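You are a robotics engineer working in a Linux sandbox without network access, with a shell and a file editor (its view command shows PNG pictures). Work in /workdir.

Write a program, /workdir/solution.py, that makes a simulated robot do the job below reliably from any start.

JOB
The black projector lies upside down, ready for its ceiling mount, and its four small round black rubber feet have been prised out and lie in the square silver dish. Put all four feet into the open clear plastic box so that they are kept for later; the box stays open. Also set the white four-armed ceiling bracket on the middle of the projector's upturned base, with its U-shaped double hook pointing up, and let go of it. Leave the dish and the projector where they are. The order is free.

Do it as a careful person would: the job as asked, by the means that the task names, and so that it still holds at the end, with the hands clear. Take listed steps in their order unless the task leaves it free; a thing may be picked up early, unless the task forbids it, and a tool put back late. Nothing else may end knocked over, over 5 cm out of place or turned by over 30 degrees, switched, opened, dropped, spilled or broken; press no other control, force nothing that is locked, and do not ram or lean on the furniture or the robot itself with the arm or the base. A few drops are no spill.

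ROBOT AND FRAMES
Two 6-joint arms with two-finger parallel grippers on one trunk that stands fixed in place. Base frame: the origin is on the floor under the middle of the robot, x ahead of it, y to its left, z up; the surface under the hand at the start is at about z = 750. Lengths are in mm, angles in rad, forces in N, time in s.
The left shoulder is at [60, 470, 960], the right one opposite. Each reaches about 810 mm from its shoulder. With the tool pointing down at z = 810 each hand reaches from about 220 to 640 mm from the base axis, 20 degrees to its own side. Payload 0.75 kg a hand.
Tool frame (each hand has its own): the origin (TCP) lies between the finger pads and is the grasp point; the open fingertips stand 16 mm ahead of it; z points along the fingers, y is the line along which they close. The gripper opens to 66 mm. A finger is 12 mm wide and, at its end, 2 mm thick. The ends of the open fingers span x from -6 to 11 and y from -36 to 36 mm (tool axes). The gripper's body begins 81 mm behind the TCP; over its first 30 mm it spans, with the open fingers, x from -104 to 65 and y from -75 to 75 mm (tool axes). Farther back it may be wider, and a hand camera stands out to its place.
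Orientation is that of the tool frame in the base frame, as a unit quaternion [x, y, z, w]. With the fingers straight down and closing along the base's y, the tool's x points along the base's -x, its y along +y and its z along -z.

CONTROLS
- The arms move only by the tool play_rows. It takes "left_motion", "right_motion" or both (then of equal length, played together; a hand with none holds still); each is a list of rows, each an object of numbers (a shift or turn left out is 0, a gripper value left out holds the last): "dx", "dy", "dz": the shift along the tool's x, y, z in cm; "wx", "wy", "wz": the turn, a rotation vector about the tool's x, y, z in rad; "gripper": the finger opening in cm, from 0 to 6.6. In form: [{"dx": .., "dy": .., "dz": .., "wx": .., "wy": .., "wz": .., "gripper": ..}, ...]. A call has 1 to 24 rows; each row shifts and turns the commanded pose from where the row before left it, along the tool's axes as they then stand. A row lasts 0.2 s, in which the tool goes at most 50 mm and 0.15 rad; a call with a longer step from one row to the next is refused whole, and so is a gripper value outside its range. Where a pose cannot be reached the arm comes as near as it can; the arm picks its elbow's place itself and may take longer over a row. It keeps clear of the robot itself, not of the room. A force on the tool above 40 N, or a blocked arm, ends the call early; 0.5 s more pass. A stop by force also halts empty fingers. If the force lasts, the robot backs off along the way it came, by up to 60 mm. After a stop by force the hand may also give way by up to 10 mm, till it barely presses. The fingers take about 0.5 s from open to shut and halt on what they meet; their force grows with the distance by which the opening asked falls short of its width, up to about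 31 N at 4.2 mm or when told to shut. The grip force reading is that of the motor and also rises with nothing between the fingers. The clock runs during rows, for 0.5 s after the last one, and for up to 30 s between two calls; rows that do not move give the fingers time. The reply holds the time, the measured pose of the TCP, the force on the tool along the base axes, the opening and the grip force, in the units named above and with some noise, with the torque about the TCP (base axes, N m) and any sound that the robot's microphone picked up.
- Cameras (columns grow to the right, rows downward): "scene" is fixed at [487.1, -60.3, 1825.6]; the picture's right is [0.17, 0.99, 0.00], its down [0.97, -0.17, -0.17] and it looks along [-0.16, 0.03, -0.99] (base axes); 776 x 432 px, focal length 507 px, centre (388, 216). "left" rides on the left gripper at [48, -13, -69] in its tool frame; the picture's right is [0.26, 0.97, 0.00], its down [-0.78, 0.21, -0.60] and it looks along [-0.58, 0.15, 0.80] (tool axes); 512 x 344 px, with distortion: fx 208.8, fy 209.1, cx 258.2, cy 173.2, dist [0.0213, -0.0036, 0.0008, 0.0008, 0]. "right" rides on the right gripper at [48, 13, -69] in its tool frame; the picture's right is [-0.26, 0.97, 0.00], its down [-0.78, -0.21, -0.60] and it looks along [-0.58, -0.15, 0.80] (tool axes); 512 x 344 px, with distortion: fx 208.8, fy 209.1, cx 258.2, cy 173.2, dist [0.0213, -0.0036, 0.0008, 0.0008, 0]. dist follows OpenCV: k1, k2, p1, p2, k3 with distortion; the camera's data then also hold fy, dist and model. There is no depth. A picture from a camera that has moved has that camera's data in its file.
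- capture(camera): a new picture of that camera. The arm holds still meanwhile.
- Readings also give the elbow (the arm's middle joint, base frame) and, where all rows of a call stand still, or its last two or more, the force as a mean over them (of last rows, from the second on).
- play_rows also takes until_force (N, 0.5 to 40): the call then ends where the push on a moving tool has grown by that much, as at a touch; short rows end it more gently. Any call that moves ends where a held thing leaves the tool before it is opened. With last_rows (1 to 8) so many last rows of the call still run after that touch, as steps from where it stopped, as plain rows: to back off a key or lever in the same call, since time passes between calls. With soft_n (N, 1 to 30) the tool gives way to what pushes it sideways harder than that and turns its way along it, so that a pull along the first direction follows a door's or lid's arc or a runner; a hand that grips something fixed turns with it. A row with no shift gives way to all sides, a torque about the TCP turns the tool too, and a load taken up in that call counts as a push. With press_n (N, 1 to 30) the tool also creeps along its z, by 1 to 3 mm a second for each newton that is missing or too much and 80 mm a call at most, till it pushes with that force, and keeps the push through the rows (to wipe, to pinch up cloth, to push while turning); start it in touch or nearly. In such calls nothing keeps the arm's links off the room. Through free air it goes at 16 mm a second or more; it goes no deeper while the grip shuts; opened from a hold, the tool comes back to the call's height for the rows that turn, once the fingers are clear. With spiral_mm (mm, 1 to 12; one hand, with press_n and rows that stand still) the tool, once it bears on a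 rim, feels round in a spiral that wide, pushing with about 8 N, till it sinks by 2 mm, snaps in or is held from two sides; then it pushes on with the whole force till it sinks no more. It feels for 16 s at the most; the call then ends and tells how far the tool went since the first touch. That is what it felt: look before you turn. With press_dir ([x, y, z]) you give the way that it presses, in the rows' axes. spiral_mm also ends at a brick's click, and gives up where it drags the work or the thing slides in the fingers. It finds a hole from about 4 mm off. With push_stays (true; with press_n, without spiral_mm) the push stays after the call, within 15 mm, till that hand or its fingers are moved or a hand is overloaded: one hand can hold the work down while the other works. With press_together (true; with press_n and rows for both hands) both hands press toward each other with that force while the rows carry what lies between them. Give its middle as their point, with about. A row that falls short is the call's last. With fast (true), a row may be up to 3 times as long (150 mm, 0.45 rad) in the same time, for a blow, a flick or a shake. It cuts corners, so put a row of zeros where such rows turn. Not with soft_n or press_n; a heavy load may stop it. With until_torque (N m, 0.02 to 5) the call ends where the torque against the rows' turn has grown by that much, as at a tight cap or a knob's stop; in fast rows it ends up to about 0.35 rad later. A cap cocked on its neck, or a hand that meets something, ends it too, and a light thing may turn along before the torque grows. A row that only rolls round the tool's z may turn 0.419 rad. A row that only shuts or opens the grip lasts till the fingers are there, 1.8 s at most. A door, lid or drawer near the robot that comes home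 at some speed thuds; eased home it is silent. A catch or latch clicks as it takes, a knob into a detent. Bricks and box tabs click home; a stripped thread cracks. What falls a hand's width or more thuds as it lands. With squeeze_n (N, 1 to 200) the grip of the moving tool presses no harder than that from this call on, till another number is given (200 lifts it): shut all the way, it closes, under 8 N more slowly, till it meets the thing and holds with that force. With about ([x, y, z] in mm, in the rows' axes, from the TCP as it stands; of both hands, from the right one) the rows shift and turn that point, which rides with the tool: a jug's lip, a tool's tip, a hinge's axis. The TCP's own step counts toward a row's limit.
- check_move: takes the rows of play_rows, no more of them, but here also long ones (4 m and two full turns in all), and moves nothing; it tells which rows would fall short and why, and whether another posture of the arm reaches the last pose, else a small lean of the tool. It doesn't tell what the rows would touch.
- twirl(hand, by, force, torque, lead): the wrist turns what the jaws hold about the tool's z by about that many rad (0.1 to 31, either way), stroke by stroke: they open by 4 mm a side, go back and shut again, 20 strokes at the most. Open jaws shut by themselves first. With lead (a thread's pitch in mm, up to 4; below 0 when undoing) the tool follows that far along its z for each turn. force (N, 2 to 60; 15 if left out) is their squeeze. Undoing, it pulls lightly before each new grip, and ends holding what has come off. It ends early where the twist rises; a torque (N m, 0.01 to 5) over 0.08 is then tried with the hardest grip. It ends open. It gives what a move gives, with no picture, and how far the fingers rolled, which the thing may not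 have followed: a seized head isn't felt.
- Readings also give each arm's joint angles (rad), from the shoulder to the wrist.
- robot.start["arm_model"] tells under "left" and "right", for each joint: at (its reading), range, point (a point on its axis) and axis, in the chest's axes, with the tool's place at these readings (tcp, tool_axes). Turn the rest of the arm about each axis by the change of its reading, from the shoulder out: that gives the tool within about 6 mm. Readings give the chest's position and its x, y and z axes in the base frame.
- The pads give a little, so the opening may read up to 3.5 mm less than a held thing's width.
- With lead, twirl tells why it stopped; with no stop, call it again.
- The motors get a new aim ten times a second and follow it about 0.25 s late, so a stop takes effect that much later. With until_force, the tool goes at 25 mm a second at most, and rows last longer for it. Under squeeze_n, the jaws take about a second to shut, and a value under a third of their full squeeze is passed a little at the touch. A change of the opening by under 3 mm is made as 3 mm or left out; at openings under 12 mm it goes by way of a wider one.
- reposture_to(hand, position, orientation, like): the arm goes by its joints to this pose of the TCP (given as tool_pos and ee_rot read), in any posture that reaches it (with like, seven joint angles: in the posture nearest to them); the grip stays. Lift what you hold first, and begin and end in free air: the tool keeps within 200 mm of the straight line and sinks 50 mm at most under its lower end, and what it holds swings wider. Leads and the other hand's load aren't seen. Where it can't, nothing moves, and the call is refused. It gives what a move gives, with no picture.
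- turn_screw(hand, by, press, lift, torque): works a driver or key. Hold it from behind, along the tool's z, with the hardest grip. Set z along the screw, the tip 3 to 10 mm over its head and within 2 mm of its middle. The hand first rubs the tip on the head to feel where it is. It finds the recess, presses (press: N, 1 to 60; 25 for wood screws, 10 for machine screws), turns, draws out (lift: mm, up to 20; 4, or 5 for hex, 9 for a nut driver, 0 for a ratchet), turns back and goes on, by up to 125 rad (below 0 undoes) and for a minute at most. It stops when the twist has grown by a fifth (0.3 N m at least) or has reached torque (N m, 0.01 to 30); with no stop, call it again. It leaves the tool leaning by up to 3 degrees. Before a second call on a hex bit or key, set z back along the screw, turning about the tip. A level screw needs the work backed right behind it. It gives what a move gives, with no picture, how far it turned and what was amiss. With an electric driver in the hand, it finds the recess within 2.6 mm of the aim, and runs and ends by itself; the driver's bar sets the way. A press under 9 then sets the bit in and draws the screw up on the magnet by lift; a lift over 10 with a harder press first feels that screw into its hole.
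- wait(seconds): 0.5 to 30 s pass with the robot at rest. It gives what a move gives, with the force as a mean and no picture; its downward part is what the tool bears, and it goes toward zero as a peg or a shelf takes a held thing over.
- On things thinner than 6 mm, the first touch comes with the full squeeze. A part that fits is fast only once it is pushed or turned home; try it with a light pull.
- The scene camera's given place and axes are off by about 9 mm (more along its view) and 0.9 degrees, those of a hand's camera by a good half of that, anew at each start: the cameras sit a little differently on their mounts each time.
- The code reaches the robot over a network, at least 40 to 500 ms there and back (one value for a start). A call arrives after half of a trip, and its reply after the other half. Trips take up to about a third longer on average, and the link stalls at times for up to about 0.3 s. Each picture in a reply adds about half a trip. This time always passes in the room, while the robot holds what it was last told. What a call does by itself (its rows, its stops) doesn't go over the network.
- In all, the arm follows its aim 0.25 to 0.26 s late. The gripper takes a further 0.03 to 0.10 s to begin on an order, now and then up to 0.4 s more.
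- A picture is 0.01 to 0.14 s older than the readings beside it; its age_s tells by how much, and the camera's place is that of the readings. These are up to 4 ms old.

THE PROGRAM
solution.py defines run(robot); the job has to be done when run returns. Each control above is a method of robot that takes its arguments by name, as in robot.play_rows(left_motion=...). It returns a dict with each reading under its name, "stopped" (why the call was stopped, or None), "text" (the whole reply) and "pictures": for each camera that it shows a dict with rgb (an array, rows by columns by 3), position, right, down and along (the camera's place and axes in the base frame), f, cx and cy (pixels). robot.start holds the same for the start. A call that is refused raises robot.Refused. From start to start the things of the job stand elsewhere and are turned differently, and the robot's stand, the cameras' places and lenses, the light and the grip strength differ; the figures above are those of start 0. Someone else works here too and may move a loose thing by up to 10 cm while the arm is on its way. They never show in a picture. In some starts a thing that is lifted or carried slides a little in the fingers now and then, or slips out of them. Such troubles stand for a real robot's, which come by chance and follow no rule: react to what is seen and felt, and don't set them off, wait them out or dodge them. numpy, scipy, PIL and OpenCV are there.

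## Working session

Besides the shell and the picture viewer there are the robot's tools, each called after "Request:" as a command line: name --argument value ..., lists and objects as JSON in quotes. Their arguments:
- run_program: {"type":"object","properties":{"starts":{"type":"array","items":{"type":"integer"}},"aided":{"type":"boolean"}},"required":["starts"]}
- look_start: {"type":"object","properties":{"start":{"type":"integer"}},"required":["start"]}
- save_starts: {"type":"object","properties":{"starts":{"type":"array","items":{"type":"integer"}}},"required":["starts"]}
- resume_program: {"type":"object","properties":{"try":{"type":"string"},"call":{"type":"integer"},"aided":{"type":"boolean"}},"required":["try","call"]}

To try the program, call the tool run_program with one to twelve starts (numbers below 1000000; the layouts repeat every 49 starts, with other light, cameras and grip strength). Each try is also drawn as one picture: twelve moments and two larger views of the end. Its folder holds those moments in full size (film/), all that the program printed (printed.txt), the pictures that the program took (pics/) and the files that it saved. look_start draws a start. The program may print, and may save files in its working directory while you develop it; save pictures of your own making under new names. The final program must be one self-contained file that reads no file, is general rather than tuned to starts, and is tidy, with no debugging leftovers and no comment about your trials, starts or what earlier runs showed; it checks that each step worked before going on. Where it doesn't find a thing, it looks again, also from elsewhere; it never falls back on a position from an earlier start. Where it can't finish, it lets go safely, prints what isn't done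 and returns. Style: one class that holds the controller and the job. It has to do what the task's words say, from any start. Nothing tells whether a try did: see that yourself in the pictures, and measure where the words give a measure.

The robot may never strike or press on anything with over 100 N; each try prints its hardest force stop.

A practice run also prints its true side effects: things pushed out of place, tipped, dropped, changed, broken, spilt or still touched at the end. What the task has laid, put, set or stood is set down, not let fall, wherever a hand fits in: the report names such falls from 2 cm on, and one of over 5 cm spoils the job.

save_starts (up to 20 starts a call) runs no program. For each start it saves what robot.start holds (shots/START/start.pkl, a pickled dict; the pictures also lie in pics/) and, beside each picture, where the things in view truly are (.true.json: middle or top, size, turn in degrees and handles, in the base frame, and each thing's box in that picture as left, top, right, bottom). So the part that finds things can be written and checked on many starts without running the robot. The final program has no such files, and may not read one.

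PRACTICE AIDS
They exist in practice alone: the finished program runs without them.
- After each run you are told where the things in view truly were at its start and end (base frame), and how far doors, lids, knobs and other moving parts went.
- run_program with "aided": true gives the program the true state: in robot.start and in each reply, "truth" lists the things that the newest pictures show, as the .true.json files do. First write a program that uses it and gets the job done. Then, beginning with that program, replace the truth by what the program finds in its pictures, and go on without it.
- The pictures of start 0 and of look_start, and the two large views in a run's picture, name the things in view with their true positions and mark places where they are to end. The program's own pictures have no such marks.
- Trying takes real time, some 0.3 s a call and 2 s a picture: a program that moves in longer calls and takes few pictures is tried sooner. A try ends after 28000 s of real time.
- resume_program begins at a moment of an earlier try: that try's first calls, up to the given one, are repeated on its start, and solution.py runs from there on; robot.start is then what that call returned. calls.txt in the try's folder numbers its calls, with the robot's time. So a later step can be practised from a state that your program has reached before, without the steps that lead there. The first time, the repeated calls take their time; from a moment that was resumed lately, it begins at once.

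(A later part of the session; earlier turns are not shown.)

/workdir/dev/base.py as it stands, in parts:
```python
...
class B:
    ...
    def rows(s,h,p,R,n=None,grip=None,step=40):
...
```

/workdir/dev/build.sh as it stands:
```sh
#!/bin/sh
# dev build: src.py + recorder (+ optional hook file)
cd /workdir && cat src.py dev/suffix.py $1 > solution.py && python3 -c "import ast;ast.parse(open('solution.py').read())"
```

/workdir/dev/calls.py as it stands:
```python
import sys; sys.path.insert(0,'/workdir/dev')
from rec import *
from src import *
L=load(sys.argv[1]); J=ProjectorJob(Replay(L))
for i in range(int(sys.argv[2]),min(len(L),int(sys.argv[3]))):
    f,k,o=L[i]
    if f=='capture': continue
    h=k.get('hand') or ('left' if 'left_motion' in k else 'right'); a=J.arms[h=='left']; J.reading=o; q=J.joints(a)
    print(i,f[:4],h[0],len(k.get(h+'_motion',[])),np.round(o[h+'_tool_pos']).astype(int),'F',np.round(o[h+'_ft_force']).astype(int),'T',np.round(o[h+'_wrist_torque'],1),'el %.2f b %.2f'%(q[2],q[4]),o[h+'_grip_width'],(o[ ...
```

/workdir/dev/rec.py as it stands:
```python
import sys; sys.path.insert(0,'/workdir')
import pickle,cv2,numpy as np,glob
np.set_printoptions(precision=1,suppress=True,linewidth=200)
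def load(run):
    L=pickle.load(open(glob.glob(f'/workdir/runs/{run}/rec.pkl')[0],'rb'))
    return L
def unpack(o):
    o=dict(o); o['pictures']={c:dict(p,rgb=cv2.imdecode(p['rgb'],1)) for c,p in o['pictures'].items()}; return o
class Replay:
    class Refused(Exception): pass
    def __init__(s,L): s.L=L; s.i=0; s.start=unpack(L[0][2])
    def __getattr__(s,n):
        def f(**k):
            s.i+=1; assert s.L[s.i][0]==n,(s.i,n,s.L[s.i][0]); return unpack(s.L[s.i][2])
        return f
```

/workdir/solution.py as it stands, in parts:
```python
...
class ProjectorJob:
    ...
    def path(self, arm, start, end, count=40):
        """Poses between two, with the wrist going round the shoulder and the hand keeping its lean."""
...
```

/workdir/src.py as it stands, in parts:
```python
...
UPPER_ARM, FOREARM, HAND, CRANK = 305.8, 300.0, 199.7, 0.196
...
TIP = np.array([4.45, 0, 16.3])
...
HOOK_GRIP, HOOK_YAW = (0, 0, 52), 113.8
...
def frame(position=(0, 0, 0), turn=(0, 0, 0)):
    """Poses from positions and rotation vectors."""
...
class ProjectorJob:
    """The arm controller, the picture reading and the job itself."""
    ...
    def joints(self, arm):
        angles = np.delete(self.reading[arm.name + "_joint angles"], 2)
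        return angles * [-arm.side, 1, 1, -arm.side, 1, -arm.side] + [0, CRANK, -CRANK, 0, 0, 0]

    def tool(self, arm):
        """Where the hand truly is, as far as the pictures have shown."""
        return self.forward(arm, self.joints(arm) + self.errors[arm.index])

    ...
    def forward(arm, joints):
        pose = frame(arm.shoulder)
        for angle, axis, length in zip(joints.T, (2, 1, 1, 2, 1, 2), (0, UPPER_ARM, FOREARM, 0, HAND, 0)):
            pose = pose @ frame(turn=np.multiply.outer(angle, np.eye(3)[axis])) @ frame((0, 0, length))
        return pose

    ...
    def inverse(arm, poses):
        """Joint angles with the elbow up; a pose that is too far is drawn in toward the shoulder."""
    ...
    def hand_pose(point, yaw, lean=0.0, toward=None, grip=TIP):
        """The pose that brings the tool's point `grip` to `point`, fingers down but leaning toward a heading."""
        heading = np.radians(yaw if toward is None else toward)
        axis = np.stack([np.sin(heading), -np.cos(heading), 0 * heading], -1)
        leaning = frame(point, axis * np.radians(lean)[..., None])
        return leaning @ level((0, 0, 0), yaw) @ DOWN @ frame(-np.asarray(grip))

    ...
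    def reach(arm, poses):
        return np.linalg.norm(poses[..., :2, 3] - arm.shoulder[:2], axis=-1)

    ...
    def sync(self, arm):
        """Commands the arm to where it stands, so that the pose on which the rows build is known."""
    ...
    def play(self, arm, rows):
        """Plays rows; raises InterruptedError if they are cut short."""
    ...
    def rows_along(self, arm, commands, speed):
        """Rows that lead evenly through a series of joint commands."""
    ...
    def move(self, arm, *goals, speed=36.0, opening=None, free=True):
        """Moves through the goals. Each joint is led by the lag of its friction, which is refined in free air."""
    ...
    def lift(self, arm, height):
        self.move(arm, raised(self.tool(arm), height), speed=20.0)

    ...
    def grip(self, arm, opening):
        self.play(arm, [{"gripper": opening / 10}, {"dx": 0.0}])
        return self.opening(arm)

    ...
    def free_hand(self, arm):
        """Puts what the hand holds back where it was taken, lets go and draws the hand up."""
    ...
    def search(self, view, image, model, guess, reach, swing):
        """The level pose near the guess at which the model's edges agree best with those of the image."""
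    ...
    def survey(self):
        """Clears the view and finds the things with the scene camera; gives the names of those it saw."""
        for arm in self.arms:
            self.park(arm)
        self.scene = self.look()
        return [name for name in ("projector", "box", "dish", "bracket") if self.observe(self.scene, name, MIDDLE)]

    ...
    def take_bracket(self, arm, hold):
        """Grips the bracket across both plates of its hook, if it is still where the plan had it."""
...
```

```bash
cd /workdir && python3 - <<'E'
import sys; sys.path.insert(0,'/workdir/dev')
from rec import *
L=load('011_start27'); rows=L[132][1]['left_motion']; print([[round(v,2) for v in r.values()] for r in rows[:8]]); print(L[131][2]['t'],L[132][2]['t'],L[132][2]['text'][-420:])
open('solution.py','w').write('''
ROWS=%r
def run(robot):
    for r in ROWS[:8]:
      for k in range(2):
        o=robot.play_rows(left_motion=[{k:v/2 for k,v in r.items()}])
        print(o['left_tool_pos'],o['left_ft_force'],o['left_wrist_torque'],o['left_joint angles'][1:6:2],bool(o['stopped']))
'''%rows)
E
sed -n 130,134p runs/011_start27/calls.txt | cut -c1-150
```

```text
[[-1.47, 0.09, -1.13, -0.01, -0.01, 0.02], [-1.46, 0.09, -1.14, -0.01, -0.01, 0.02], [-1.34, 0.08, -1.28, -0.0, -0.0, 0.0], [-1.27, -0.0, -1.35, -0.0, -0.0, -0.0], [-1.26, -0.01, -1.36, -0.0, 0.0, -0.0], [-1.26, -0.01, -1.36, -0.0, 0.0, -0.0], [-1.26, -0.01, -1.37, -0.0, 0.0, -0.0], [-1.26, -0.01, -1.37, -0.0, 0.0, -0.0]]
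272.5 274.3 .061, 1.58, -0.223]
right_elbow: [15.9, -439.0, 1261.0]
left joints allow a turn about the tool's z of: [1.92, -4.014]
chest position: [0.1, 0.0, 959.9]
chest axes: [[1.0, 0.0, -0.0001], [0.0, 1.0, 0.0], [0.0001, 0.0, 1.0]]
stops so far: 3, the hardest at 40 N
stopped in row 6 (left hand): the force on the tool passed its limit at 40 N (the readings are from after the stop); the commanded pose is now the measured one
130 271.1 s play_rows
131 272.5 s play_rows
132 274.3 s play_rows
133 275.4 s reposture_to
134 277.5 s play_rows
```

Request:
resume_program --try "011_start27" --call 131 --aided true

```text
start 27: the program ran to its end; ended at 289 s after 16 calls; force stops 3, the hardest at 40 N; side effects: yoke is still touched; picture: runs/013_start27/film.png
truly, at the start (base frame, mm): rubber foot middle [312.0, 18.0, 756.0], turned -90.0 degrees; food box middle [353.0, -169.0, 780.0], turned -114.0 degrees; rubber foot middle [312.0, -18.0, 756.0], turned -90.0 degrees; rubber foot middle [348.0, 18.0, 756.0], turned -90.0 degrees; rubber foot middle [348.0, -18.0, 756.0], turned -90.0 degrees; ceiling bracket middle [560.0, -100.0, 775.0], turned -90.0 degrees; projector middle [438.0, 276.0, 810.0], turned -78.0 degrees; screw dish middle [330.0, 0.0, 756.0], turned -90.0 degrees; lens cap middle [303.0, 164.0, 822.0], turned -78.0 degrees; focus ring middle [312.0, 166.0, 822.0], turned to 20.0 degrees (shut 0.0, open 120.0); tilt foot middle [347.0, 240.0, 857.0], turned -78.0 degrees; first bracket arm middle [481.0, -85.0, 767.0], slid to 0.0 (shut -46.0, open 24.0); first arm pivot middle [502.0, -97.0, 774.0], turned to 0.0 degrees (shut -60.0, open 40.0); bracket yoke middle [560.0, -99.0, 792.0], turned to 0.0 degrees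 (shut 0.0, open 360.0); second arm pivot middle [557.0, -39.0, 774.0], turned to 0.0 degrees (shut -60.0, open 40.0); fourth arm pivot middle [563.0, -160.0, 774.0], turned to -0.0 degrees (shut -60.0, open 40.0)
truly, at the end (base frame, mm): rubber foot middle [335.0, -191.0, 757.0], turned -134.0 degrees; food box middle [353.0, -169.0, 780.0], turned -114.0 degrees; rubber foot middle [350.0, -180.0, 757.0], turned 179.0 degrees; rubber foot middle [362.0, -148.0, 757.0], turned -115.0 degrees; rubber foot middle [349.0, -162.0, 756.0], turned -160.0 degrees; ceiling bracket middle [521.0, -16.0, 799.0], turned -59.0 degrees; projector middle [438.0, 276.0, 810.0], turned -78.0 degrees; screw dish middle [322.0, 19.0, 756.0], turned -92.0 degrees; first arm pivot middle [469.0, -43.0, 800.0], turned to -0.0 degrees (shut -60.0, open 40.0); fourth arm pivot middle [554.0, -66.0, 794.0], turned to -0.1 degrees (shut -60.0, open 40.0); second arm pivot middle [487.0, 34.0, 802.0], turned to 0.1 degrees (shut -60.0, open 40.0); third bracket arm middle [584.0, 12.0, 789.0], slid to 0.0 (shut -34.0, open 36.0); first bracket arm middle [445.0, -44.0, 795.0], slid to -0.0 (shut -46.0, open 24.0); fourth bracket arm middle [576.0, -79.0, 786.0], slid to 0.0 (shut -48.0, open 22.0); second bracket arm middle [464.0, 47.0, 797.0], slid to -0.0 (shut -48.0, open 22.0); cross-head screwdriver middle [725.0, -235.0, 761.0], turned 85.0 degrees
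truly, parts that move: focus ring turns from 0 (shut) to 120 (open) degrees: 20 at the start, 20 to 20 on the way, 20 at the end; first bracket arm slides from -46 (shut) to 24 (open) mm: 0 at the start, 0 to 0 on the way, -0 at the end; first arm pivot turns from -60 (shut) to 40 (open) degrees: 0 at the start, -0.1 to 0 on the way, -0 at the end; bracket yoke turns from 0 (shut) to 360 (open) degrees: 0 at the start, 0 to 1 on the way, 1 at the end; second arm pivot turns from -60 (shut) to 40 (open) degrees: 0 at the start, 0 to 0.1 on the way, 0.1 at the end; fourth arm pivot turns from -60 (shut) to 40 (open) degrees: -0 at the start, -0.1 to -0 on the way, -0.1 at the end; second bracket arm slides from -48 (shut) to 22 (open) mm: -0 at the start, -0 to -0 on the way, -0 at the end; fourth bracket arm slides from -48 (shut) to 22 (open) mm: 0 at the start, 0 to 0 on the way, 0 at the end
[528.6, -27.8, 806.6] [-1.5, 1.5, -3.5] [-0.26, 0.06, 0.0] [1.091, 0.796, 0.805] False
[528.5, -27.7, 806.6] [24.3, -18.6, -9.0] [-0.09, 0.2, -0.06] [1.091, 0.796, 0.805] False
[527.7, -27.1, 806.7] [13.8, -11.1, -11.5] [-0.2, -0.26, 0.29] [1.087, 0.796, 0.808] False
[526.7, -26.8, 806.9] [17.1, -14.0, -15.2] [-0.21, -0.19, 0.26] [1.087, 0.796, 0.813] False
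[526.1, -25.7, 807.2] [8.9, -7.3, -18.6] [-0.2, -0.19, 0.19] [1.087, 0.792, 0.826] False
[525.5, -25.5, 809.6] [12.5, -10.5, -20.4] [-0.22, -0.18, 0.21] [1.086, 0.782, 0.843] False
[524.2, -24.0, 808.9] [8.4, -6.1, -1.6] [-0.05, 0.25, -0.08] [1.086, 0.782, 0.852] True
[523.8, -23.1, 807.7] [10.7, -9.0, -6.7] [-0.33, -0.33, 0.19] [1.086, 0.782, 0.857] False
[522.2, -21.5, 807.1] [1.7, -1.3, -8.1] [-0.29, -0.63, 0.24] [1.084, 0.782, 0.869] False
[520.6, -20.6, 809.0] [-0.9, 0.9, -11.7] [-0.35, -0.48, 0.17] [1.084, 0.771, 0.89] False
[520.0, -19.9, 811.2] [-0.4, -1.3, -13.7] [-0.25, -0.24, 0.17] [1.084, 0.761, 0.911] False
[519.5, -19.1, 813.7] [7.8, -6.2, -15.3] [-0.21, -0.17, 0.12] [1.082, 0.749, 0.929] False
[520.4, -19.3, 819.3] [7.4, -5.7, -16.7] [-0.29, -0.22, 0.17] [1.082, 0.728, 0.949] False
[520.1, -19.0, 822.7] [11.2, -9.5, -18.8] [-0.24, -0.23, 0.22] [1.082, 0.716, 0.967] False
[519.6, -18.8, 825.5] [16.0, -12.4, -20.8] [-0.23, -0.19, 0.19] [1.082, 0.705, 0.983] False
[520.4, -18.9, 831.0] [19.8, -15.8, -21.2] [-0.26, -0.21, 0.2] [1.082, 0.684, 1.002] False
```

```bash
cd /workdir && cat > dev/truth.py <<'E'
import sys; sys.path.insert(0,'/workdir/dev')
from rec import *
L=load(sys.argv[1]); last=None; out=[]
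for i,(f,k,o) in enumerate(L):
    T=o.get('truth'); T=T.get('things',T) if isinstance(T,dict) else T
    if isinstance(T,dict): T=sum([v['things'] if isinstance(v,dict) else v for v in T.values()],[])
    v=sorted({(*map(int,t['centre']),int(t['yaw']),int(t['tilt'])) for t in T or [] if sys.argv[2] in t['name'] and 'yaw' in t})
    if v and v!=last: out.append('%d:%s'%(i,str(v).replace(' ',''))); last=v
print(' '.join(out))
E
python3 dev/truth.py 011_start1 dish; python3 dev/truth.py 011_start27 dish | cut -c1-400;  grep -A9 "touch_down" runs/011_start1/trace.txt | head -43 | sed 's/rot.*lag//; s/-> None//' | cut -c1-86; python3 dev/calls.py 011_start1 9 22
```

```text
0:[(330,-50,756,-90,0)] 20:[(335,-52,756,-90,0)] 45:[(340,-55,756,-90,0)] 67:[(341,-55,756,-90,0)] 69:[(346,-59,756,-92,0)] 89:[(346,-58,756,-92,0)] 92:[(350,-63,756,-92,0)]
0:[(330,0,756,-90,0)] 17:[(331,1,756,-90,0)] 18:[(331,7,756,-88,0)] 38:[(331,8,756,-88,0)] 39:[(332,9,756,-88,0)] 40:[(329,13,756,-90,0)] 63:[(326,16,756,-90,0)] 84:[(322,19,756,-92,0)] 168:[(317,19,756,-95,0)] 184:[(315,19,756,-97,0)] 185:[(314,19,756,-97,0)] 186:[(314,20,756,-97,0)] 201:[(310,20,756,-99,0)] 203:[(306,21,756,-101,0)] 217:[(302,22,756,-103,0)] 219:[(298,23,756,-105,0)] 233:[(293,2
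 12   touch_down(R, <347.5 -28.0 770.3 y56.9 t0.0>, 0.0) 
 12    move(R, <347.5 -28.0 777.6 y56.9 t0.0>)  err [-1.1, 0.2, -2.4]  [[3, -1, 2, 1, 
 13    move(R, <347.5 -28.0 776.0 y56.9 t0.0>)  err [-1.1, 0.2, -0.0]  [[3, -1, 2, 1, 
 14    move(R, <347.5 -28.0 774.4 y56.9 t0.0>)  err [-0.3, 0.7, -1.3]  [[3, -1, 2, 1, 
 15    move(R, <347.5 -28.0 772.8 y56.9 t0.0>)  err [-0.4, -0.2, -0.3]  [[3, -1, 2, 1,
 16    move(R, <347.5 -28.0 771.2 y56.9 t0.0>)  err [-0.6, -0.6, -0.0]  [[3, -1, 2, 1,
 17    move(R, <347.5 -28.0 769.6 y56.9 t0.0>)  err [0.6, 1.0, 1.0]  [[3, -1, 2, 1, 0,
 18    move(R, <347.5 -28.0 768.1 y56.9 t0.0>)  err [0.3, 0.4, 2.6]  [[3, -1, 2, 1, 0,
 19    move(R, <347.5 -28.0 766.5 y56.9 t0.0>)  err [1.1, 1.7, 4.2]  [[3, -1, 2, 1, 0,
 20   grip(R, 0) -> 8.9
--
 37   touch_down(R, <316.6 -66.9 770.3 y57.5 t0.0>, 0.0) 
 37    move(R, <316.6 -66.9 777.5 y57.5 t0.0>)  err [0.3, -0.1, -1.9]  [[-2, -1, -3, 2
 38    move(R, <316.6 -66.9 776.0 y57.5 t0.0>)  err [0.3, -0.2, -1.2]  [[-2, -1, -3, 2
 39    move(R, <316.6 -66.9 774.6 y57.5 t0.0>)  err [0.5, 0.1, 0.5]  [[-2, -1, -3, 2, 
 40    move(R, <316.6 -66.9 773.2 y57.5 t0.0>)  err [0.8, 0.6, -0.5]  [[-2, -1, -3, 2,
 41    move(R, <316.6 -66.9 771.8 y57.5 t0.0>)  err [1.2, 0.3, 0.9]  [[-2, -1, -3, 2, 
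 42    move(R, <316.6 -66.9 770.3 y57.5 t0.0>)  err [1.6, 0.3, 0.5]  [[-2, -1, -3, 2, 
 43    move(R, <316.6 -66.9 768.9 y57.5 t0.0>)  err [1.4, -0.1, 2.4]  [[-2, -1, -3, 2,
 44    move(R, <316.6 -66.9 767.5 y57.5 t0.0>)  err [2.0, 0.8, 3.3]  [[-2, -1, -3, 2, 
 45   grip(R, 0) -> 8.9
--
 61   touch_down(R, <357.6 -37.5 770.3 y55.5 t0.0>, 0.0) 
 61    move(R, <357.6 -37.5 778.5 y55.5 t0.0>)  err [-1.6, -0.5, -2.1]  [[-2, -2, 2, 1
 62    move(R, <357.6 -37.5 776.9 y55.5 t0.0>)  err [0.5, 0.7, 0.8]  [[-2, -2, 2, 1, 2
 63    move(R, <357.6 -37.5 775.3 y55.5 t0.0>)  err [-1.2, 1.0, -2.4]  [[-2, -2, 2, 1,
 64    move(R, <357.6 -37.5 773.8 y55.5 t0.0>)  err [2.3, -0.3, -0.8]  [[-2, -2, 2, 1,
 65    move(R, <357.6 -37.5 772.2 y55.5 t0.0>)  err [0.1, 0.1, -0.0]  [[-2, -2, 2, 1, 
 66    move(R, <357.6 -37.5 770.6 y55.5 t0.0>)  err [0.6, 1.0, -0.5]  [[-2, -2, 2, 1, 
 67    move(R, <357.6 -37.5 769.0 y55.5 t0.0>)  err [0.6, 0.9, 1.6]  [[-2, -2, 2, 1, 2
 68    move(R, <357.6 -37.5 767.5 y55.5 t0.0>)  err [0.8, 1.2, 3.1]  [[-2, -2, 2, 1, 2
 69   grip(R, 0) -> 8.9
--
 85   touch_down(R, <326.7 -33.8 770.3 y38.9 t0.0>, 0.0) 
 85    move(R, <326.7 -33.8 775.8 y38.9 t0.0>)  err [-1.1, -0.7, -0.8]  [[2, -5, 3, 0,
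 86    move(R, <326.7 -33.8 774.3 y38.9 t0.0>)  err [0.1, 0.5, 0.5]  [[2, -5, 3, 0, 4,
 87    move(R, <326.7 -33.8 772.8 y38.9 t0.0>)  err [0.3, 0.9, 0.5]  [[2, -5, 3, 0, 4,
 88    move(R, <326.7 -33.8 771.2 y38.9 t0.0>)  err [-0.3, 1.2, 0.5]  [[2, -5, 3, 0, 4
 89    move(R, <326.7 -33.8 769.7 y38.9 t0.0>)  err [-0.5, 1.8, 1.5]  [[2, -5, 3, 0, 4
 90    move(R, <326.7 -33.8 768.2 y38.9 t0.0>)  err [-0.1, 1.7, 2.5]  [[2, -5, 3, 0, 4
 91    move(R, <326.7 -33.8 766.6 y38.9 t0.0>)  err [0.3, 2.1, 4.1]  [[2, -5, 3, 0, 4,
 92   grip(R, 0) -> 8.9
 93   move(R, <326.3 -32.6 800.7 y39.0 t0.2>)  err [0.2, 1.1, 1.5]  [[2, -4, 4, -1, 4,
10 play r 5 [348 -27 782] F [ -7 -12  -1] T [ 0.3 -0.1 -0. ] el 1.03 b 1.08 22.4 
11 play r 4 [349 -26 779] F [ 3  3 -1] T [-0.2  0.3  0. ] el 1.02 b 1.09 22.4 
12 play r 4 [347 -26 775] F [ 8 13 -2] T [-0.2  0.2 -0. ] el 1.03 b 1.07 22.4 
13 play r 5 [347 -27 775] F [-2 -2 -2] T [-0.   0.1 -0. ] el 1.03 b 1.07 22.4 
14 play r 5 [348 -26 773] F [ 6  9 -2] T [-0.2  0.2 -0. ] el 1.02 b 1.07 22.4 
15 play r 5 [348 -27 772] F [ 6 12 -3] T [-0.2  0.2 -0. ] el 1.03 b 1.06 22.4 
16 play r 5 [347 -28 771] F [ -6 -10  -1] T [ 0.2 -0.  -0. ] el 1.03 b 1.07 22.4 
17 play r 5 [348 -26 770] F [-1 -1 -2] T [ 0.3 -0.1 -0. ] el 1.03 b 1.06 22.4 
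18 play r 5 [348 -26 770] F [-5 -9 -1] T [ 0.3 -0.1  0. ] el 1.03 b 1.06 22.4 
19 play r 5 [349 -25 770] F [ 6 11  3] T [-0.3  0.3 -0.1] el 1.03 b 1.05 22.3 
20 play r 2 [348 -24 770] F [4 5 2] T [-0.2  0.2 -0.1] el 1.03 b 1.05 8.9 
21 play r 6 [348 -25 800] F [-1 -2 -2] T [ 0.1 -0.  -0. ] el 1.03 b 1.11 8.9 
```

```bash
cd /workdir && python3 - <<'E'
import re
for run in('011_start1','011_start27','011_start17','008_start1','008_start9'):
    L=open(f'runs/{run}/trace.txt').read().split('\n'); o=[]
    for a,b in zip(L,L[1:]):
        if 'grip(R, 0)' in b and 'move' in a:
            z=float(re.search(r'<\S+ \S+ (\S+)',a)[1]); e=float(re.search(r'err \[\S+ \S+ (\S+)\]',a)[1])
            if z<780: o.append((round(z+e-770.3,1),b.split()[-1]))
    print(run,o)
E
grep -n "CUT" runs/011_start17/trace.txt | head -8 | cut -c1-150; grep -n "plan_carry\|stow_foot\|pick_foot" runs/011_start17/trace.txt runs/011_start27/trace.txt | cut -c10-120 | head -24
```

```text
011_start1 [(0.4, '8.9'), (0.5, '8.9'), (0.3, '8.9'), (0.4, '8.9')]
011_start27 [(1.0, '9.0'), (1.6, '8.6'), (1.5, '9.0'), (1.7, '9.0')]
011_start17 [(1.5, '9.0'), (2.5, '8.8'), (1.7, '8.8'), (1.6, '9.0')]
008_start1 [(1.0, '8.9'), (0.2, '8.8'), (0.4, '8.8'), (0.4, '8.8')]
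008_start9 [(0.3, '8.8'), (1.8, '8.8'), (3.1, '8.8'), (3.7, '8.8'), (0.6, '8.8')]
306:151 move_bracket() CUT stopped in row 4 (left hand): the force on the tool passed i
334:163  carry_bracket(leg(L <445.4 245.9 925.5 y-116.0 t50.0>)) CUT stopped in row 4 (left hand): the force on the tool passed i
335:163   carry_over(L, <445.4 245.9 925.5 y-116.0 t50.0>) CUT stopped in row 4 (left hand): the force on the tool passed i
336:163    move(L, <546.7 -61.9 962.4 y-25.2 t50.5>) CUT stopped in row 4 (left hand): the force on the tool passed i
338:164  carry_over(L, <545.7 -62.4 812.4 y-25.1 t50.2>) CUT stopped in row 7 (left hand): the force on the tool passed i
339:164   move(L, <545.0 -60.6 903.4 y-25.3 t49.5>) CUT stopped in row 7 (left hand): the force on the tool passed i
345:169 move_bracket() CUT stopped in row 4 (left hand): the force on the tool passed i
373:181  carry_bracket(leg(L <450.6 243.2 925.5 y-116.4 t50.0>)) CUT stopped in row 4 (left hand): the force on the tool passed i
start17/trace.txt:15:  6 stow_foot() -> False
start17/trace.txt:21:  8  pick_foot(R, [315.8, -39.4, 754.0]) -> True
start17/trace.txt:71: 35 stow_foot() -> False
start17/trace.txt:77: 37  pick_foot(R, [348.7, -31.5, 754.0]) -> True
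start17/trace.txt:125: 62 stow_foot() -> False
start17/trace.txt:131: 64  pick_foot(R, [305.2, -72.3, 754.0]) -> True
start17/trace.txt:170: 87 stow_foot() -> False
start17/trace.txt:176: 89  pick_foot(R, [338.2, -70.2, 754.0]) -> True
start17/trace.txt:225:115 stow_foot() -> True
start17/trace.txt:260:126  plan_carry() -> leg(R <539.4 -59.7 809.7 y-24.2 t40.0>)
start17/trace.txt:319:154  plan_carry() -> leg(L <445.4 245.9 925.5 y-116.0 t50.0>)
start17/trace.txt:358:172  plan_carry() -> leg(L <450.6 243.2 925.5 y-116.4 t50.0>)
start17/trace.txt:397:190  plan_carry() -> leg(L <451.1 242.1 925.6 y-116.4 t45.0>)
start17/trace.txt:436:208  plan_carry() -> leg(L <450.3 242.7 925.6 y-116.4 t45.0>)
start17/trace.txt:474:225  plan_carry() -> leg(R <528.6 -60.3 809.7 y-24.2 t30.0>)
start17/trace.txt:515:244  plan_carry() -> leg(R <528.6 -60.3 809.7 y-24.2 t30.0>)
start17/trace.txt:556:259  plan_carry() -> leg(L <450.4 241.1 925.6 y-116.5 t45.0>)
start17/trace.txt:624:278  plan_carry() -> leg(L <450.3 241.2 925.6 y-116.5 t45.0>)
start17/trace.txt:692:297  plan_carry() -> leg(L <450.3 241.1 925.6 y-116.5 t45.0>)
start17/trace.txt:760:316  plan_carry() -> leg(L <450.2 241.2 925.6 y-116.5 t45.0>)
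start17/trace.txt:828:335  plan_carry() -> leg(L <450.1 241.2 925.6 y-116.5 t45.0>)
start27/trace.txt:15:  6 stow_foot() -> False
start27/trace.txt:21:  8  pick_foot(R, [350.6, 7.0, 754.0]) -> True
start27/trace.txt:54: 28 stow_foot() -> False
```

```bash
cd /workdir && cat src.py > solution.py && cat >> solution.py <<'E'
def run(robot):
    J=ProjectorJob.__new__(ProjectorJob); J.robot=robot; J.reading=robot.start
    a=SimpleNamespace(name='left',side=1,shoulder=np.array([60,470,960.]))
    J.sync(a)
    def step(d):
        c=a.command+np.array([0,d[0],d[1],0,0,0])/1000
        try: J.play(a,J.rows_along(a,np.array([a.command,c]),20.)); a.command=c
        except InterruptedError: print('STOP'); return True
        F=J.reading['left_ft_force']; q=J.joints(a)
        print(np.round((c-q)[1:3]*1000),q[1:3].round(3),round(F[0]*.7-F[1]*.7),F[2],J.reading['left_tool_pos'][2],end=' | ')
    step((-40,-15))
    for k in range(14):
        if step((-10,-3)): break
E
```

```text
(no output)
```

Request:
resume_program --try "011_start27" --call 131

```text
start 27: the program ran to its end; ended at 283 s after 10 calls; force stops 1, the hardest at 40 N; side effects: yoke is still touched; bracket does not stay where it was left; picture: runs/014_start27/film.png
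truly, at the start (base frame, mm): rubber foot middle [312.0, 18.0, 756.0], turned -90.0 degrees; food box middle [353.0, -169.0, 780.0], turned -114.0 degrees; rubber foot middle [312.0, -18.0, 756.0], turned -90.0 degrees; rubber foot middle [348.0, 18.0, 756.0], turned -90.0 degrees; rubber foot middle [348.0, -18.0, 756.0], turned -90.0 degrees; ceiling bracket middle [560.0, -100.0, 775.0], turned -90.0 degrees; projector middle [438.0, 276.0, 810.0], turned -78.0 degrees; screw dish middle [330.0, 0.0, 756.0], turned -90.0 degrees; lens cap middle [303.0, 164.0, 822.0], turned -78.0 degrees; focus ring middle [312.0, 166.0, 822.0], turned to 20.0 degrees (shut 0.0, open 120.0); tilt foot middle [347.0, 240.0, 857.0], turned -78.0 degrees; first bracket arm middle [481.0, -85.0, 767.0], slid to 0.0 (shut -46.0, open 24.0); first arm pivot middle [502.0, -97.0, 774.0], turned to 0.0 degrees (shut -60.0, open 40.0); bracket yoke middle [560.0, -99.0, 792.0], turned to 0.0 degrees (shut 0.0, open 360.0); second arm pivot middle [557.0, -39.0, 774.0], turned to 0.0 degrees (shut -60.0, open 40.0); fourth arm pivot middle [563.0, -160.0, 774.0], turned to -0.0 degrees (shut -60.0, open 40.0)
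truly, at the end (base frame, mm): rubber foot middle [335.0, -191.0, 757.0], turned -134.0 degrees; food box middle [353.0, -169.0, 780.0], turned -114.0 degrees; rubber foot middle [350.0, -180.0, 757.0], turned 179.0 degrees; rubber foot middle [362.0, -148.0, 757.0], turned -115.0 degrees; rubber foot middle [349.0, -162.0, 756.0], turned -160.0 degrees; ceiling bracket middle [537.0, -27.0, 783.0], turned -60.0 degrees; projector middle [438.0, 276.0, 810.0], turned -78.0 degrees; screw dish middle [322.0, 19.0, 756.0], turned -92.0 degrees; bracket yoke middle [536.0, -26.0, 800.0], turned to 1.1 degrees (shut 0.0, open 360.0); first arm pivot middle [485.0, -53.0, 780.0], turned to -0.1 degrees (shut -60.0, open 40.0); third arm pivot middle [589.0, -1.0, 783.0], turned to -0.0 degrees (shut -60.0, open 40.0); fourth arm pivot middle [570.0, -78.0, 783.0], turned to -0.0 degrees (shut -60.0, open 40.0); third bracket arm middle [601.0, -1.0, 777.0], slid to 0.0 (shut -34.0, open 36.0); first bracket arm middle [461.0, -53.0, 773.0], slid to -0.0 (shut -46.0, open 24.0); second bracket arm middle [482.0, 37.0, 773.0], slid to -0.0 (shut -48.0, open 22.0); fourth bracket arm middle [592.0, -91.0, 777.0], slid to 0.0 (shut -48.0, open 22.0)
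truly, parts that move: focus ring turns from 0 (shut) to 120 (open) degrees: 20 at the start, 20 to 20 on the way, 20 at the end; first bracket arm slides from -46 (shut) to 24 (open) mm: 0 at the start, 0 to 0 on the way, -0 at the end; first arm pivot turns from -60 (shut) to 40 (open) degrees: 0 at the start, -0.1 to 0 on the way, -0.1 at the end; bracket yoke turns from 0 (shut) to 360 (open) degrees: 0 at the start, 0 to 1.1 on the way, 1.1 at the end; second arm pivot turns from -60 (shut) to 40 (open) degrees: 0 at the start, 0 to 0 on the way, 0 at the end; fourth arm pivot turns from -60 (shut) to 40 (open) degrees: -0 at the start, -0 to -0 on the way, -0 at the end; third arm pivot turns from -60 (shut) to 40 (open) degrees: -0 at the start, -0 to -0 on the way, -0 at the end; third bracket arm slides from -34 (shut) to 36 (open) mm: -0 at the start, -0 to -0 on the way, 0 at the end
[-40. -13.] [1.287 0.598] -13 -5.3 806.6 | [-50.  -2.] [1.287 0.584] 10 -5.8 810.5 | [-60. -16.] [1.287 0.595] 30 -11.3 808.4 | [-70. -19.] [1.287 0.595] 26 -13.3 808.6 | [-78. -15.] [1.285 0.588] 33 -15.6 811.5 | [-88. -18.] [1.285 0.588] 20 -18.0 812.2 | [-96. -19.] [1.283 0.586] 19 -17.7 813.2 | [-106.  -20.] [1.283 0.584] 26 -22.1 813.8 | STOP
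```

```bash
cd /workdir && cat > /tmp/hook.py <<'E'
def _hook(J):
    def run():
        J.survey(); a=J.arms[0]
        hold=J.hand_pose(HOOK_GRIP,HOOK_YAW,np.array(30.),grip=TIP-[0,0,10])
        J.take_bracket(a,hold); J.lift(a,90)
        for lean in (5,30,55):
            out=[]
            for S in range(1400,1580,15):
                rs=np.arange(480,760.); P=J.hand_pose(np.c_[60+rs*np.cos(.25),-470+rs*np.sin(.25),0*rs+900],np.full(len(rs),14.3),np.full(len(rs),lean),grip=TIP-[0,0,10])
                q=J.inverse(a,P); s=UPPER_ARM*np.sin(q[:,1])+J.reach(a,P)+J.reach(a,P@frame((0,0,-HAND))); k=np.abs(s-S).argmin()
                if q[k,2]<.5: break
                try:
                    J.move(a,P[k],speed=20.,free=False); q0=J.joints(a); P0=J.forward(a,q0)
                    c=q0+np.array([0,-.105,-.035,0,.02,0]); J.play(a,J.rows_along(a,np.array([a.command,c]),20.)); a.command=c
                    F=np.array(J.reading['right_ft_force'])
                    out.append('%d,%d,%d:%d/%d/%d'%(UPPER_ARM*np.sin(q0[1]),J.reach(a,P0@frame((0,0,-HAND))),J.reach(a,P0),1000*(c-J.joints(a))[1],F[0],F[2]))
                    if (c-J.joints(a))[1]<-.098: break
                except InterruptedError: out.append('STOP'); break
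            print(lean,' '.join(out))
            for k in range(3):
              with suppress(InterruptedError):
                J.sync(a); c=a.command+np.array([0,-.03,.07,0,-.07,0]); J.play(a,J.rows_along(a,np.array([a.command,c]),20.)); a.command=c
                J.move(a,frame((-60,0,20))@J.tool(a)); break
        J.free_hand(a)
    J.run=run
E
sh dev/build.sh /tmp/hook.py
```

```text
(no output)
```

Request:
run_program --starts '[25,27]' --aided true

```text
start 25: the program ran to its end; ended at 111 s after 64 calls; force stops 2, the hardest at 40 N; side effects: none; picture: runs/015_start25/film.png
truly, at the start (base frame, mm): rubber foot middle [312.0, -32.0, 756.0], turned -90.0 degrees; food box middle [335.0, -207.0, 780.0], turned 83.0 degrees; rubber foot middle [312.0, -68.0, 756.0], turned -90.0 degrees; rubber foot middle [348.0, -32.0, 756.0], turned -90.0 degrees; rubber foot middle [348.0, -68.0, 756.0], turned -90.0 degrees; ceiling bracket middle [560.0, -150.0, 775.0], turned -90.0 degrees; projector middle [365.0, 468.0, 810.0], turned 1.0 degrees; screw dish middle [330.0, -50.0, 756.0], turned -90.0 degrees; lens cap middle [450.0, 314.0, 822.0], turned 1.0 degrees; tilt foot middle [383.0, 372.0, 857.0], turned 1.0 degrees; focus ring middle [450.0, 324.0, 822.0], turned to 20.0 degrees (shut 0.0, open 120.0); first bracket arm middle [481.0, -135.0, 767.0], slid to 0.0 (shut -46.0, open 24.0); first arm pivot middle [502.0, -147.0, 774.0], turned to 0.0 degrees (shut -60.0, open 40.0); bracket yoke middle [560.0, -150.0, 792.0], turned to 0.0 degrees (shut 0.0, open 360.0); fourth arm pivot middle [563.0, -211.0, 774.0], turned to -0.0 degrees (shut -60.0, open 40.0); second arm pivot middle [557.0, -90.0, 774.0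], turned to 0.0 degrees (shut -60.0, open 40.0)
truly, at the end (base frame, mm): food box middle [335.0, -207.0, 780.0], turned 83.0 degrees; rubber foot middle [348.0, -32.0, 756.0], turned -90.0 degrees; rubber foot middle [348.0, -68.0, 756.0], turned -90.0 degrees; ceiling bracket middle [562.0, -151.0, 786.0], turned -84.0 degrees; projector middle [365.0, 468.0, 810.0], turned 1.0 degrees; screw dish middle [330.0, -50.0, 756.0], turned -90.0 degrees; bracket yoke middle [561.0, -149.0, 803.0], turned to -3.9 degrees (shut 0.0, open 360.0); third arm pivot middle [620.0, -148.0, 789.0], turned to 0.3 degrees (shut -60.0, open 40.0); fourth arm pivot middle [571.0, -211.0, 789.0], turned to 2.1 degrees (shut -60.0, open 40.0); second arm pivot middle [553.0, -91.0, 782.0], turned to 2.8 degrees (shut -60.0, open 40.0); first arm pivot middle [504.0, -154.0, 782.0], turned to -0.1 degrees (shut -60.0, open 40.0); third bracket arm middle [631.0, -153.0, 783.0], slid to -0.0 (shut -34.0, open 36.0); fourth bracket arm middle [587.0, -231.0, 784.0], slid to -0.0 (shut -48.0, open 22.0); second bracket arm middle [537.0, -71.0, 773.0], slid to -0.0 (shut -48.0, open 22.0); first bracket arm middle [482.0, -145.0, 773.0], slid to 0.0 (shut -46.0, open 24.0); cross-head screwdriver middle [726.0, -286.0, 761.0], turned 85.0 degrees
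truly, parts that move: focus ring turns from 0 (shut) to 120 (open) degrees: 20 at the start, 20 to 20 on the way, 20 at the end; first bracket arm slides from -46 (shut) to 24 (open) mm: 0 at the start, 0 to 0 on the way, 0 at the end; first arm pivot turns from -60 (shut) to 40 (open) degrees: 0 at the start, -0.1 to 0 on the way, -0.1 at the end; bracket yoke turns from 0 (shut) to 360 (open) degrees: 0 at the start, -4.1 to 0 on the way, -3.9 at the end; fourth arm pivot turns from -60 (shut) to 40 (open) degrees: -0 at the start, -0 to 4.2 on the way, 2.1 at the end; second arm pivot turns from -60 (shut) to 40 (open) degrees: 0 at the start, 0 to 2.9 on the way, 2.8 at the end; second bracket arm slides from -48 (shut) to 22 (open) mm: -0 at the start, -0 to -0 on the way, -0 at the end; fourth bracket arm slides from -48 (shut) to 22 (open) mm: 0 at the start, 0 to 0 on the way, -0 at the end
5 260,560,578:-70/0/-12 265,565,583:-70/-1/-13
30 241,531,629:-67/-2/-14 244,536,635:-70/1/-13 249,542,640:-62/5/-12 252,547,645:-66/-1/-12 256,552,650:-99/24/-18
55 236,501,663:-71/-2/-15 239,507,669:-64/-2/-14 241,511,673:-68/-3/-14 246,518,680:-100/15/-22
calls 65 seated False cpu 4 feet 0

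start 27: the program ran to its end; ended at 32 s after 13 calls; force stops 1, the hardest at 40 N; side effects: yoke is still touched; picture: runs/015_start27/film.png
truly, at the start (base frame, mm): rubber foot middle [312.0, 18.0, 756.0], turned -90.0 degrees; food box middle [353.0, -169.0, 780.0], turned -114.0 degrees; rubber foot middle [312.0, -18.0, 756.0], turned -90.0 degrees; rubber foot middle [348.0, 18.0, 756.0], turned -90.0 degrees; rubber foot middle [348.0, -18.0, 756.0], turned -90.0 degrees; ceiling bracket middle [560.0, -100.0, 775.0], turned -90.0 degrees; projector middle [438.0, 276.0, 810.0], turned -78.0 degrees; screw dish middle [330.0, 0.0, 756.0], turned -90.0 degrees; lens cap middle [303.0, 164.0, 822.0], turned -78.0 degrees; focus ring middle [312.0, 166.0, 822.0], turned to 20.0 degrees (shut 0.0, open 120.0); tilt foot middle [347.0, 240.0, 857.0], turned -78.0 degrees; first bracket arm middle [481.0, -85.0, 767.0], slid to 0.0 (shut -46.0, open 24.0); first arm pivot middle [502.0, -97.0, 774.0], turned to 0.0 degrees (shut -60.0, open 40.0); bracket yoke middle [560.0, -99.0, 792.0], turned to 0.0 degrees (shut 0.0, open 360.0); second arm pivot middle [557.0, -39.0, 774.0], turned to 0.0 degrees (shut -60.0, open 40.0); fourth arm pivot middle [563.0, -160.0, 774.0], turned to -0.0 degrees (shut -60.0, open 40.0)
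truly, at the end (base frame, mm): rubber foot middle [312.0, 18.0, 756.0], turned -90.0 degrees; food box middle [353.0, -169.0, 780.0], turned -114.0 degrees; rubber foot middle [312.0, -18.0, 756.0], turned -90.0 degrees; rubber foot middle [348.0, 18.0, 756.0], turned -90.0 degrees; rubber foot middle [348.0, -18.0, 756.0], turned -90.0 degrees; ceiling bracket middle [550.0, -106.0, 781.0], turned -90.0 degrees; projector middle [438.0, 276.0, 810.0], turned -78.0 degrees; screw dish middle [330.0, 0.0, 756.0], turned -90.0 degrees; bracket yoke middle [551.0, -105.0, 798.0], turned to 0.1 degrees (shut 0.0, open 360.0); third arm pivot middle [608.0, -109.0, 777.0], turned to -0.0 degrees (shut -60.0, open 40.0); first arm pivot middle [492.0, -103.0, 783.0], turned to -0.0 degrees (shut -60.0, open 40.0); second arm pivot middle [547.0, -46.0, 778.0], turned to -0.0 degrees (shut -60.0, open 40.0); fourth arm pivot middle [553.0, -167.0, 782.0], turned to 0.0 degrees (shut -60.0, open 40.0); third bracket arm middle [618.0, -115.0, 771.0], slid to -0.0 (shut -34.0, open 36.0); first bracket arm middle [471.0, -92.0, 777.0], slid to -0.0 (shut -46.0, open 24.0); second bracket arm middle [534.0, -24.0, 771.0], slid to 0.0 (shut -48.0, open 22.0)
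truly, parts that move: focus ring turns from 0 (shut) to 120 (open) degrees: 20 at the start, 20 to 20 on the way, 20 at the end; first bracket arm slides from -46 (shut) to 24 (open) mm: 0 at the start, 0 to 0 on the way, -0 at the end; first arm pivot turns from -60 (shut) to 40 (open) degrees: 0 at the start, 0 to 0 on the way, -0 at the end; bracket yoke turns from 0 (shut) to 360 (open) degrees: 0 at the start, 0 to 0.1 on the way, 0.1 at the end; second arm pivot turns from -60 (shut) to 40 (open) degrees: 0 at the start, 0 to 0 on the way, -0 at the end; fourth arm pivot turns from -60 (shut) to 40 (open) degrees: -0 at the start, -0 to -0 on the way, 0 at the end; second bracket arm slides from -48 (shut) to 22 (open) mm: -0 at the start, -0 to -0 on the way, 0 at the end; fourth bracket arm slides from -48 (shut) to 22 (open) mm: 0 at the start, 0 to 0 on the way, 0 at the end
~~^^^^^^
  File "solution.py", line 269, in lift
    self.move(arm, raised(self.tool(arm), height), speed=20.0)
    ~~~~~~~~~^^^^^^^^^^^^^^^^^^^^^^^^^^^^^^^^^^^^^^^^^^^^^^^^^
  File "solution.py", line 1017, in g
    try: r=f(*a,**k)
           ~^^^^^^^^
  File "solution.py", line 241, in move
    self.play(arm, rows)
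    ~~~~~~~~~^^^^^^^^^^^
  File "solution.py", line 211, in play
    raise InterruptedError(trouble)
InterruptedError: stopped in row 6 (right hand): the force on the tool passed its limit at 40 N (the readings are from after the stop); the commanded pose is now the measured one

calls 14 seated False cpu 3 feet 0
```

```bash
cd /workdir && python3 dev/calls.py 015_start27 10 15; cat src.py > solution.py && cat >> solution.py <<'E'
def run(robot):
    J=ProjectorJob.__new__(ProjectorJob); J.robot=robot; J.reading=robot.start; J.errors=np.zeros((3,6))
    a=SimpleNamespace(name='right',index=0,side=-1,shoulder=np.array([60,-470,960.]),extra_lag=np.zeros((2,2,6)),taken_at=None)
    J.sync(a); P0=J.tool(a)
    def step(d):
        c=a.command+np.array([0,d[0],d[1],0,0,0])/1000
        try: J.play(a,J.rows_along(a,np.array([a.command,c]),20.)); a.command=c
        except InterruptedError: print('STOP'); return True
        F=J.reading['right_ft_force']; q=J.joints(a)
        print(*np.round((c-q)[1:3]*1000).astype(int),q[1].round(3),round(F[0]*.8+F[1]*.6),round(F[2]),round(J.reading['right_tool_pos'][2]),end=' | ')
    for back in (0,10,20,35):
        if back: J.move(a,frame((-.8*back,-.6*back,0))@P0,speed=10.,free=False)
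        q0=J.joints(a); P=J.forward(a,q0); print('\n%d,%d,%d:'%(UPPER_ARM*np.sin(q0[1]),J.reach(a,P@frame((0,0,-HAND))),J.reach(a,P)),end=' ')
        J.sync(a); step((-60,-20))
        for k in range(4):
            if step((-14,-3)): break
        J.move(a,frame((-.8*back,-.6*back,0))@P0,speed=10.,free=False)
E
```

```text
10 play r 8 [ 563 -103  835] F [3 1 0] T [-0.1  0.4  0.1] el 0.93 b 0.81 65.9 
11 play r 8 [ 562 -103  810] F [ 2  2 -3] T [-0.1 -0.1  0. ] el 0.95 b 0.76 65.9 
12 play r 2 [ 562 -103  810] F [-4 -1  0] T [ 0.1 -0.5 -0.3] el 0.95 b 0.76 37.8 
13 play r 10 [ 555 -108  817] F [9 4 0] T [-0.2  0.3  0.2] el 0.91 b 0.86 37.8  row 6 (right hand): the force on t
```

Request:
resume_program --try "015_start27" --call 12

```text
start 27: the program ran to its end; ended at 76 s after 32 calls; force stops 0; side effects: yoke is still touched; picture: runs/016_start27/film.png
truly, at the start (base frame, mm): rubber foot middle [312.0, 18.0, 756.0], turned -90.0 degrees; food box middle [353.0, -169.0, 780.0], turned -114.0 degrees; rubber foot middle [312.0, -18.0, 756.0], turned -90.0 degrees; rubber foot middle [348.0, 18.0, 756.0], turned -90.0 degrees; rubber foot middle [348.0, -18.0, 756.0], turned -90.0 degrees; ceiling bracket middle [560.0, -100.0, 775.0], turned -90.0 degrees; projector middle [438.0, 276.0, 810.0], turned -78.0 degrees; screw dish middle [330.0, 0.0, 756.0], turned -90.0 degrees; lens cap middle [303.0, 164.0, 822.0], turned -78.0 degrees; focus ring middle [312.0, 166.0, 822.0], turned to 20.0 degrees (shut 0.0, open 120.0); tilt foot middle [347.0, 240.0, 857.0], turned -78.0 degrees; first bracket arm middle [481.0, -85.0, 767.0], slid to 0.0 (shut -46.0, open 24.0); first arm pivot middle [502.0, -97.0, 774.0], turned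 to 0.0 degrees (shut -60.0, open 40.0); bracket yoke middle [560.0, -99.0, 792.0], turned to 0.0 degrees (shut 0.0, open 360.0); second arm pivot middle [557.0, -39.0, 774.0], turned to 0.0 degrees (shut -60.0, open 40.0); fourth arm pivot middle [563.0, -160.0, 774.0], turned to -0.0 degrees (shut -60.0, open 40.0)
truly, at the end (base frame, mm): rubber foot middle [312.0, 18.0, 756.0], turned -90.0 degrees; food box middle [353.0, -169.0, 780.0], turned -114.0 degrees; rubber foot middle [312.0, -18.0, 756.0], turned -90.0 degrees; rubber foot middle [348.0, 18.0, 756.0], turned -90.0 degrees; rubber foot middle [348.0, -18.0, 756.0], turned -90.0 degrees; ceiling bracket middle [531.0, -122.0, 775.0], turned -88.0 degrees; projector middle [438.0, 276.0, 810.0], turned -78.0 degrees; screw dish middle [330.0, 0.0, 756.0], turned -90.0 degrees; bracket yoke middle [531.0, -121.0, 792.0], turned to -0.5 degrees (shut 0.0, open 360.0); third arm pivot middle [589.0, -123.0, 774.0], turned to 0.1 degrees (shut -60.0, open 40.0); first arm pivot middle [473.0, -120.0, 774.0], turned to -2.3 degrees (shut -60.0, open 40.0); second arm pivot middle [526.0, -61.0, 774.0], turned to -0.3 degrees (shut -60.0, open 40.0); fourth arm pivot middle [536.0, -182.0, 774.0], turned to 0.6 degrees (shut -60.0, open 40.0); third bracket arm middle [600.0, -128.0, 767.0], slid to -0.0 (shut -34.0, open 36.0); first bracket arm middle [452.0, -109.0, 767.0], slid to -0.1 (shut -46.0, open 24.0); second bracket arm middle [512.0, -39.0, 767.0], slid to 0.0 (shut -48.0, open 22.0)
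truly, parts that move: focus ring turns from 0 (shut) to 120 (open) degrees: 20 at the start, 20 to 20 on the way, 20 at the end; first bracket arm slides from -46 (shut) to 24 (open) mm: 0 at the start, -0.1 to 0 on the way, -0.1 at the end; first arm pivot turns from -60 (shut) to 40 (open) degrees: 0 at the start, -2.3 to 0 on the way, -2.3 at the end; bracket yoke turns from 0 (shut) to 360 (open) degrees: 0 at the start, -0.5 to 0.2 on the way, -0.5 at the end; second arm pivot turns from -60 (shut) to 40 (open) degrees: 0 at the start, -0.3 to 0 on the way, -0.3 at the end; fourth arm pivot turns from -60 (shut) to 40 (open) degrees: -0 at the start, -0 to 0.6 on the way, 0.6 at the end; second bracket arm slides from -48 (shut) to 22 (open) mm: -0 at the start, -0 to -0 on the way, 0 at the end; fourth bracket arm slides from -48 (shut) to 22 (open) mm: 0 at the start, 0 to 0 on the way, 0 at the end

267,538,621: -60 -5 1.063 -8 -11 814 | -73 -8 1.062 18 -12 816 | -73 -11 1.048 8 -13 825 | -73 -12 1.034 4 -15 834 | -71 -13 1.018 4 -14 844 | 
261,528,611: -60 -11 1.027 -7 -11 813 | -72 -11 1.025 0 -14 814 | -70 -12 1.009 15 -12 824 | -74 -11 0.999 -1 -14 832 | -72 -13 0.983 5 -14 843 | 
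256,519,602: -60 -8 0.997 -8 -10 814 | -74 -9 0.997 10 -14 815 | -76 -9 0.985 0 -14 823 | -74 -8 0.969 -1 -15 833 | -72 -8 0.953 5 -13 844 | 
249,505,587: -60 -18 0.952 -4 -12 811 | -67 -18 0.945 14 -13 816 | -67 -19 0.931 1 -15 825 | -70 -17 0.92 0 -15 833 | -69 -16 0.905 0 -14 842 |
```

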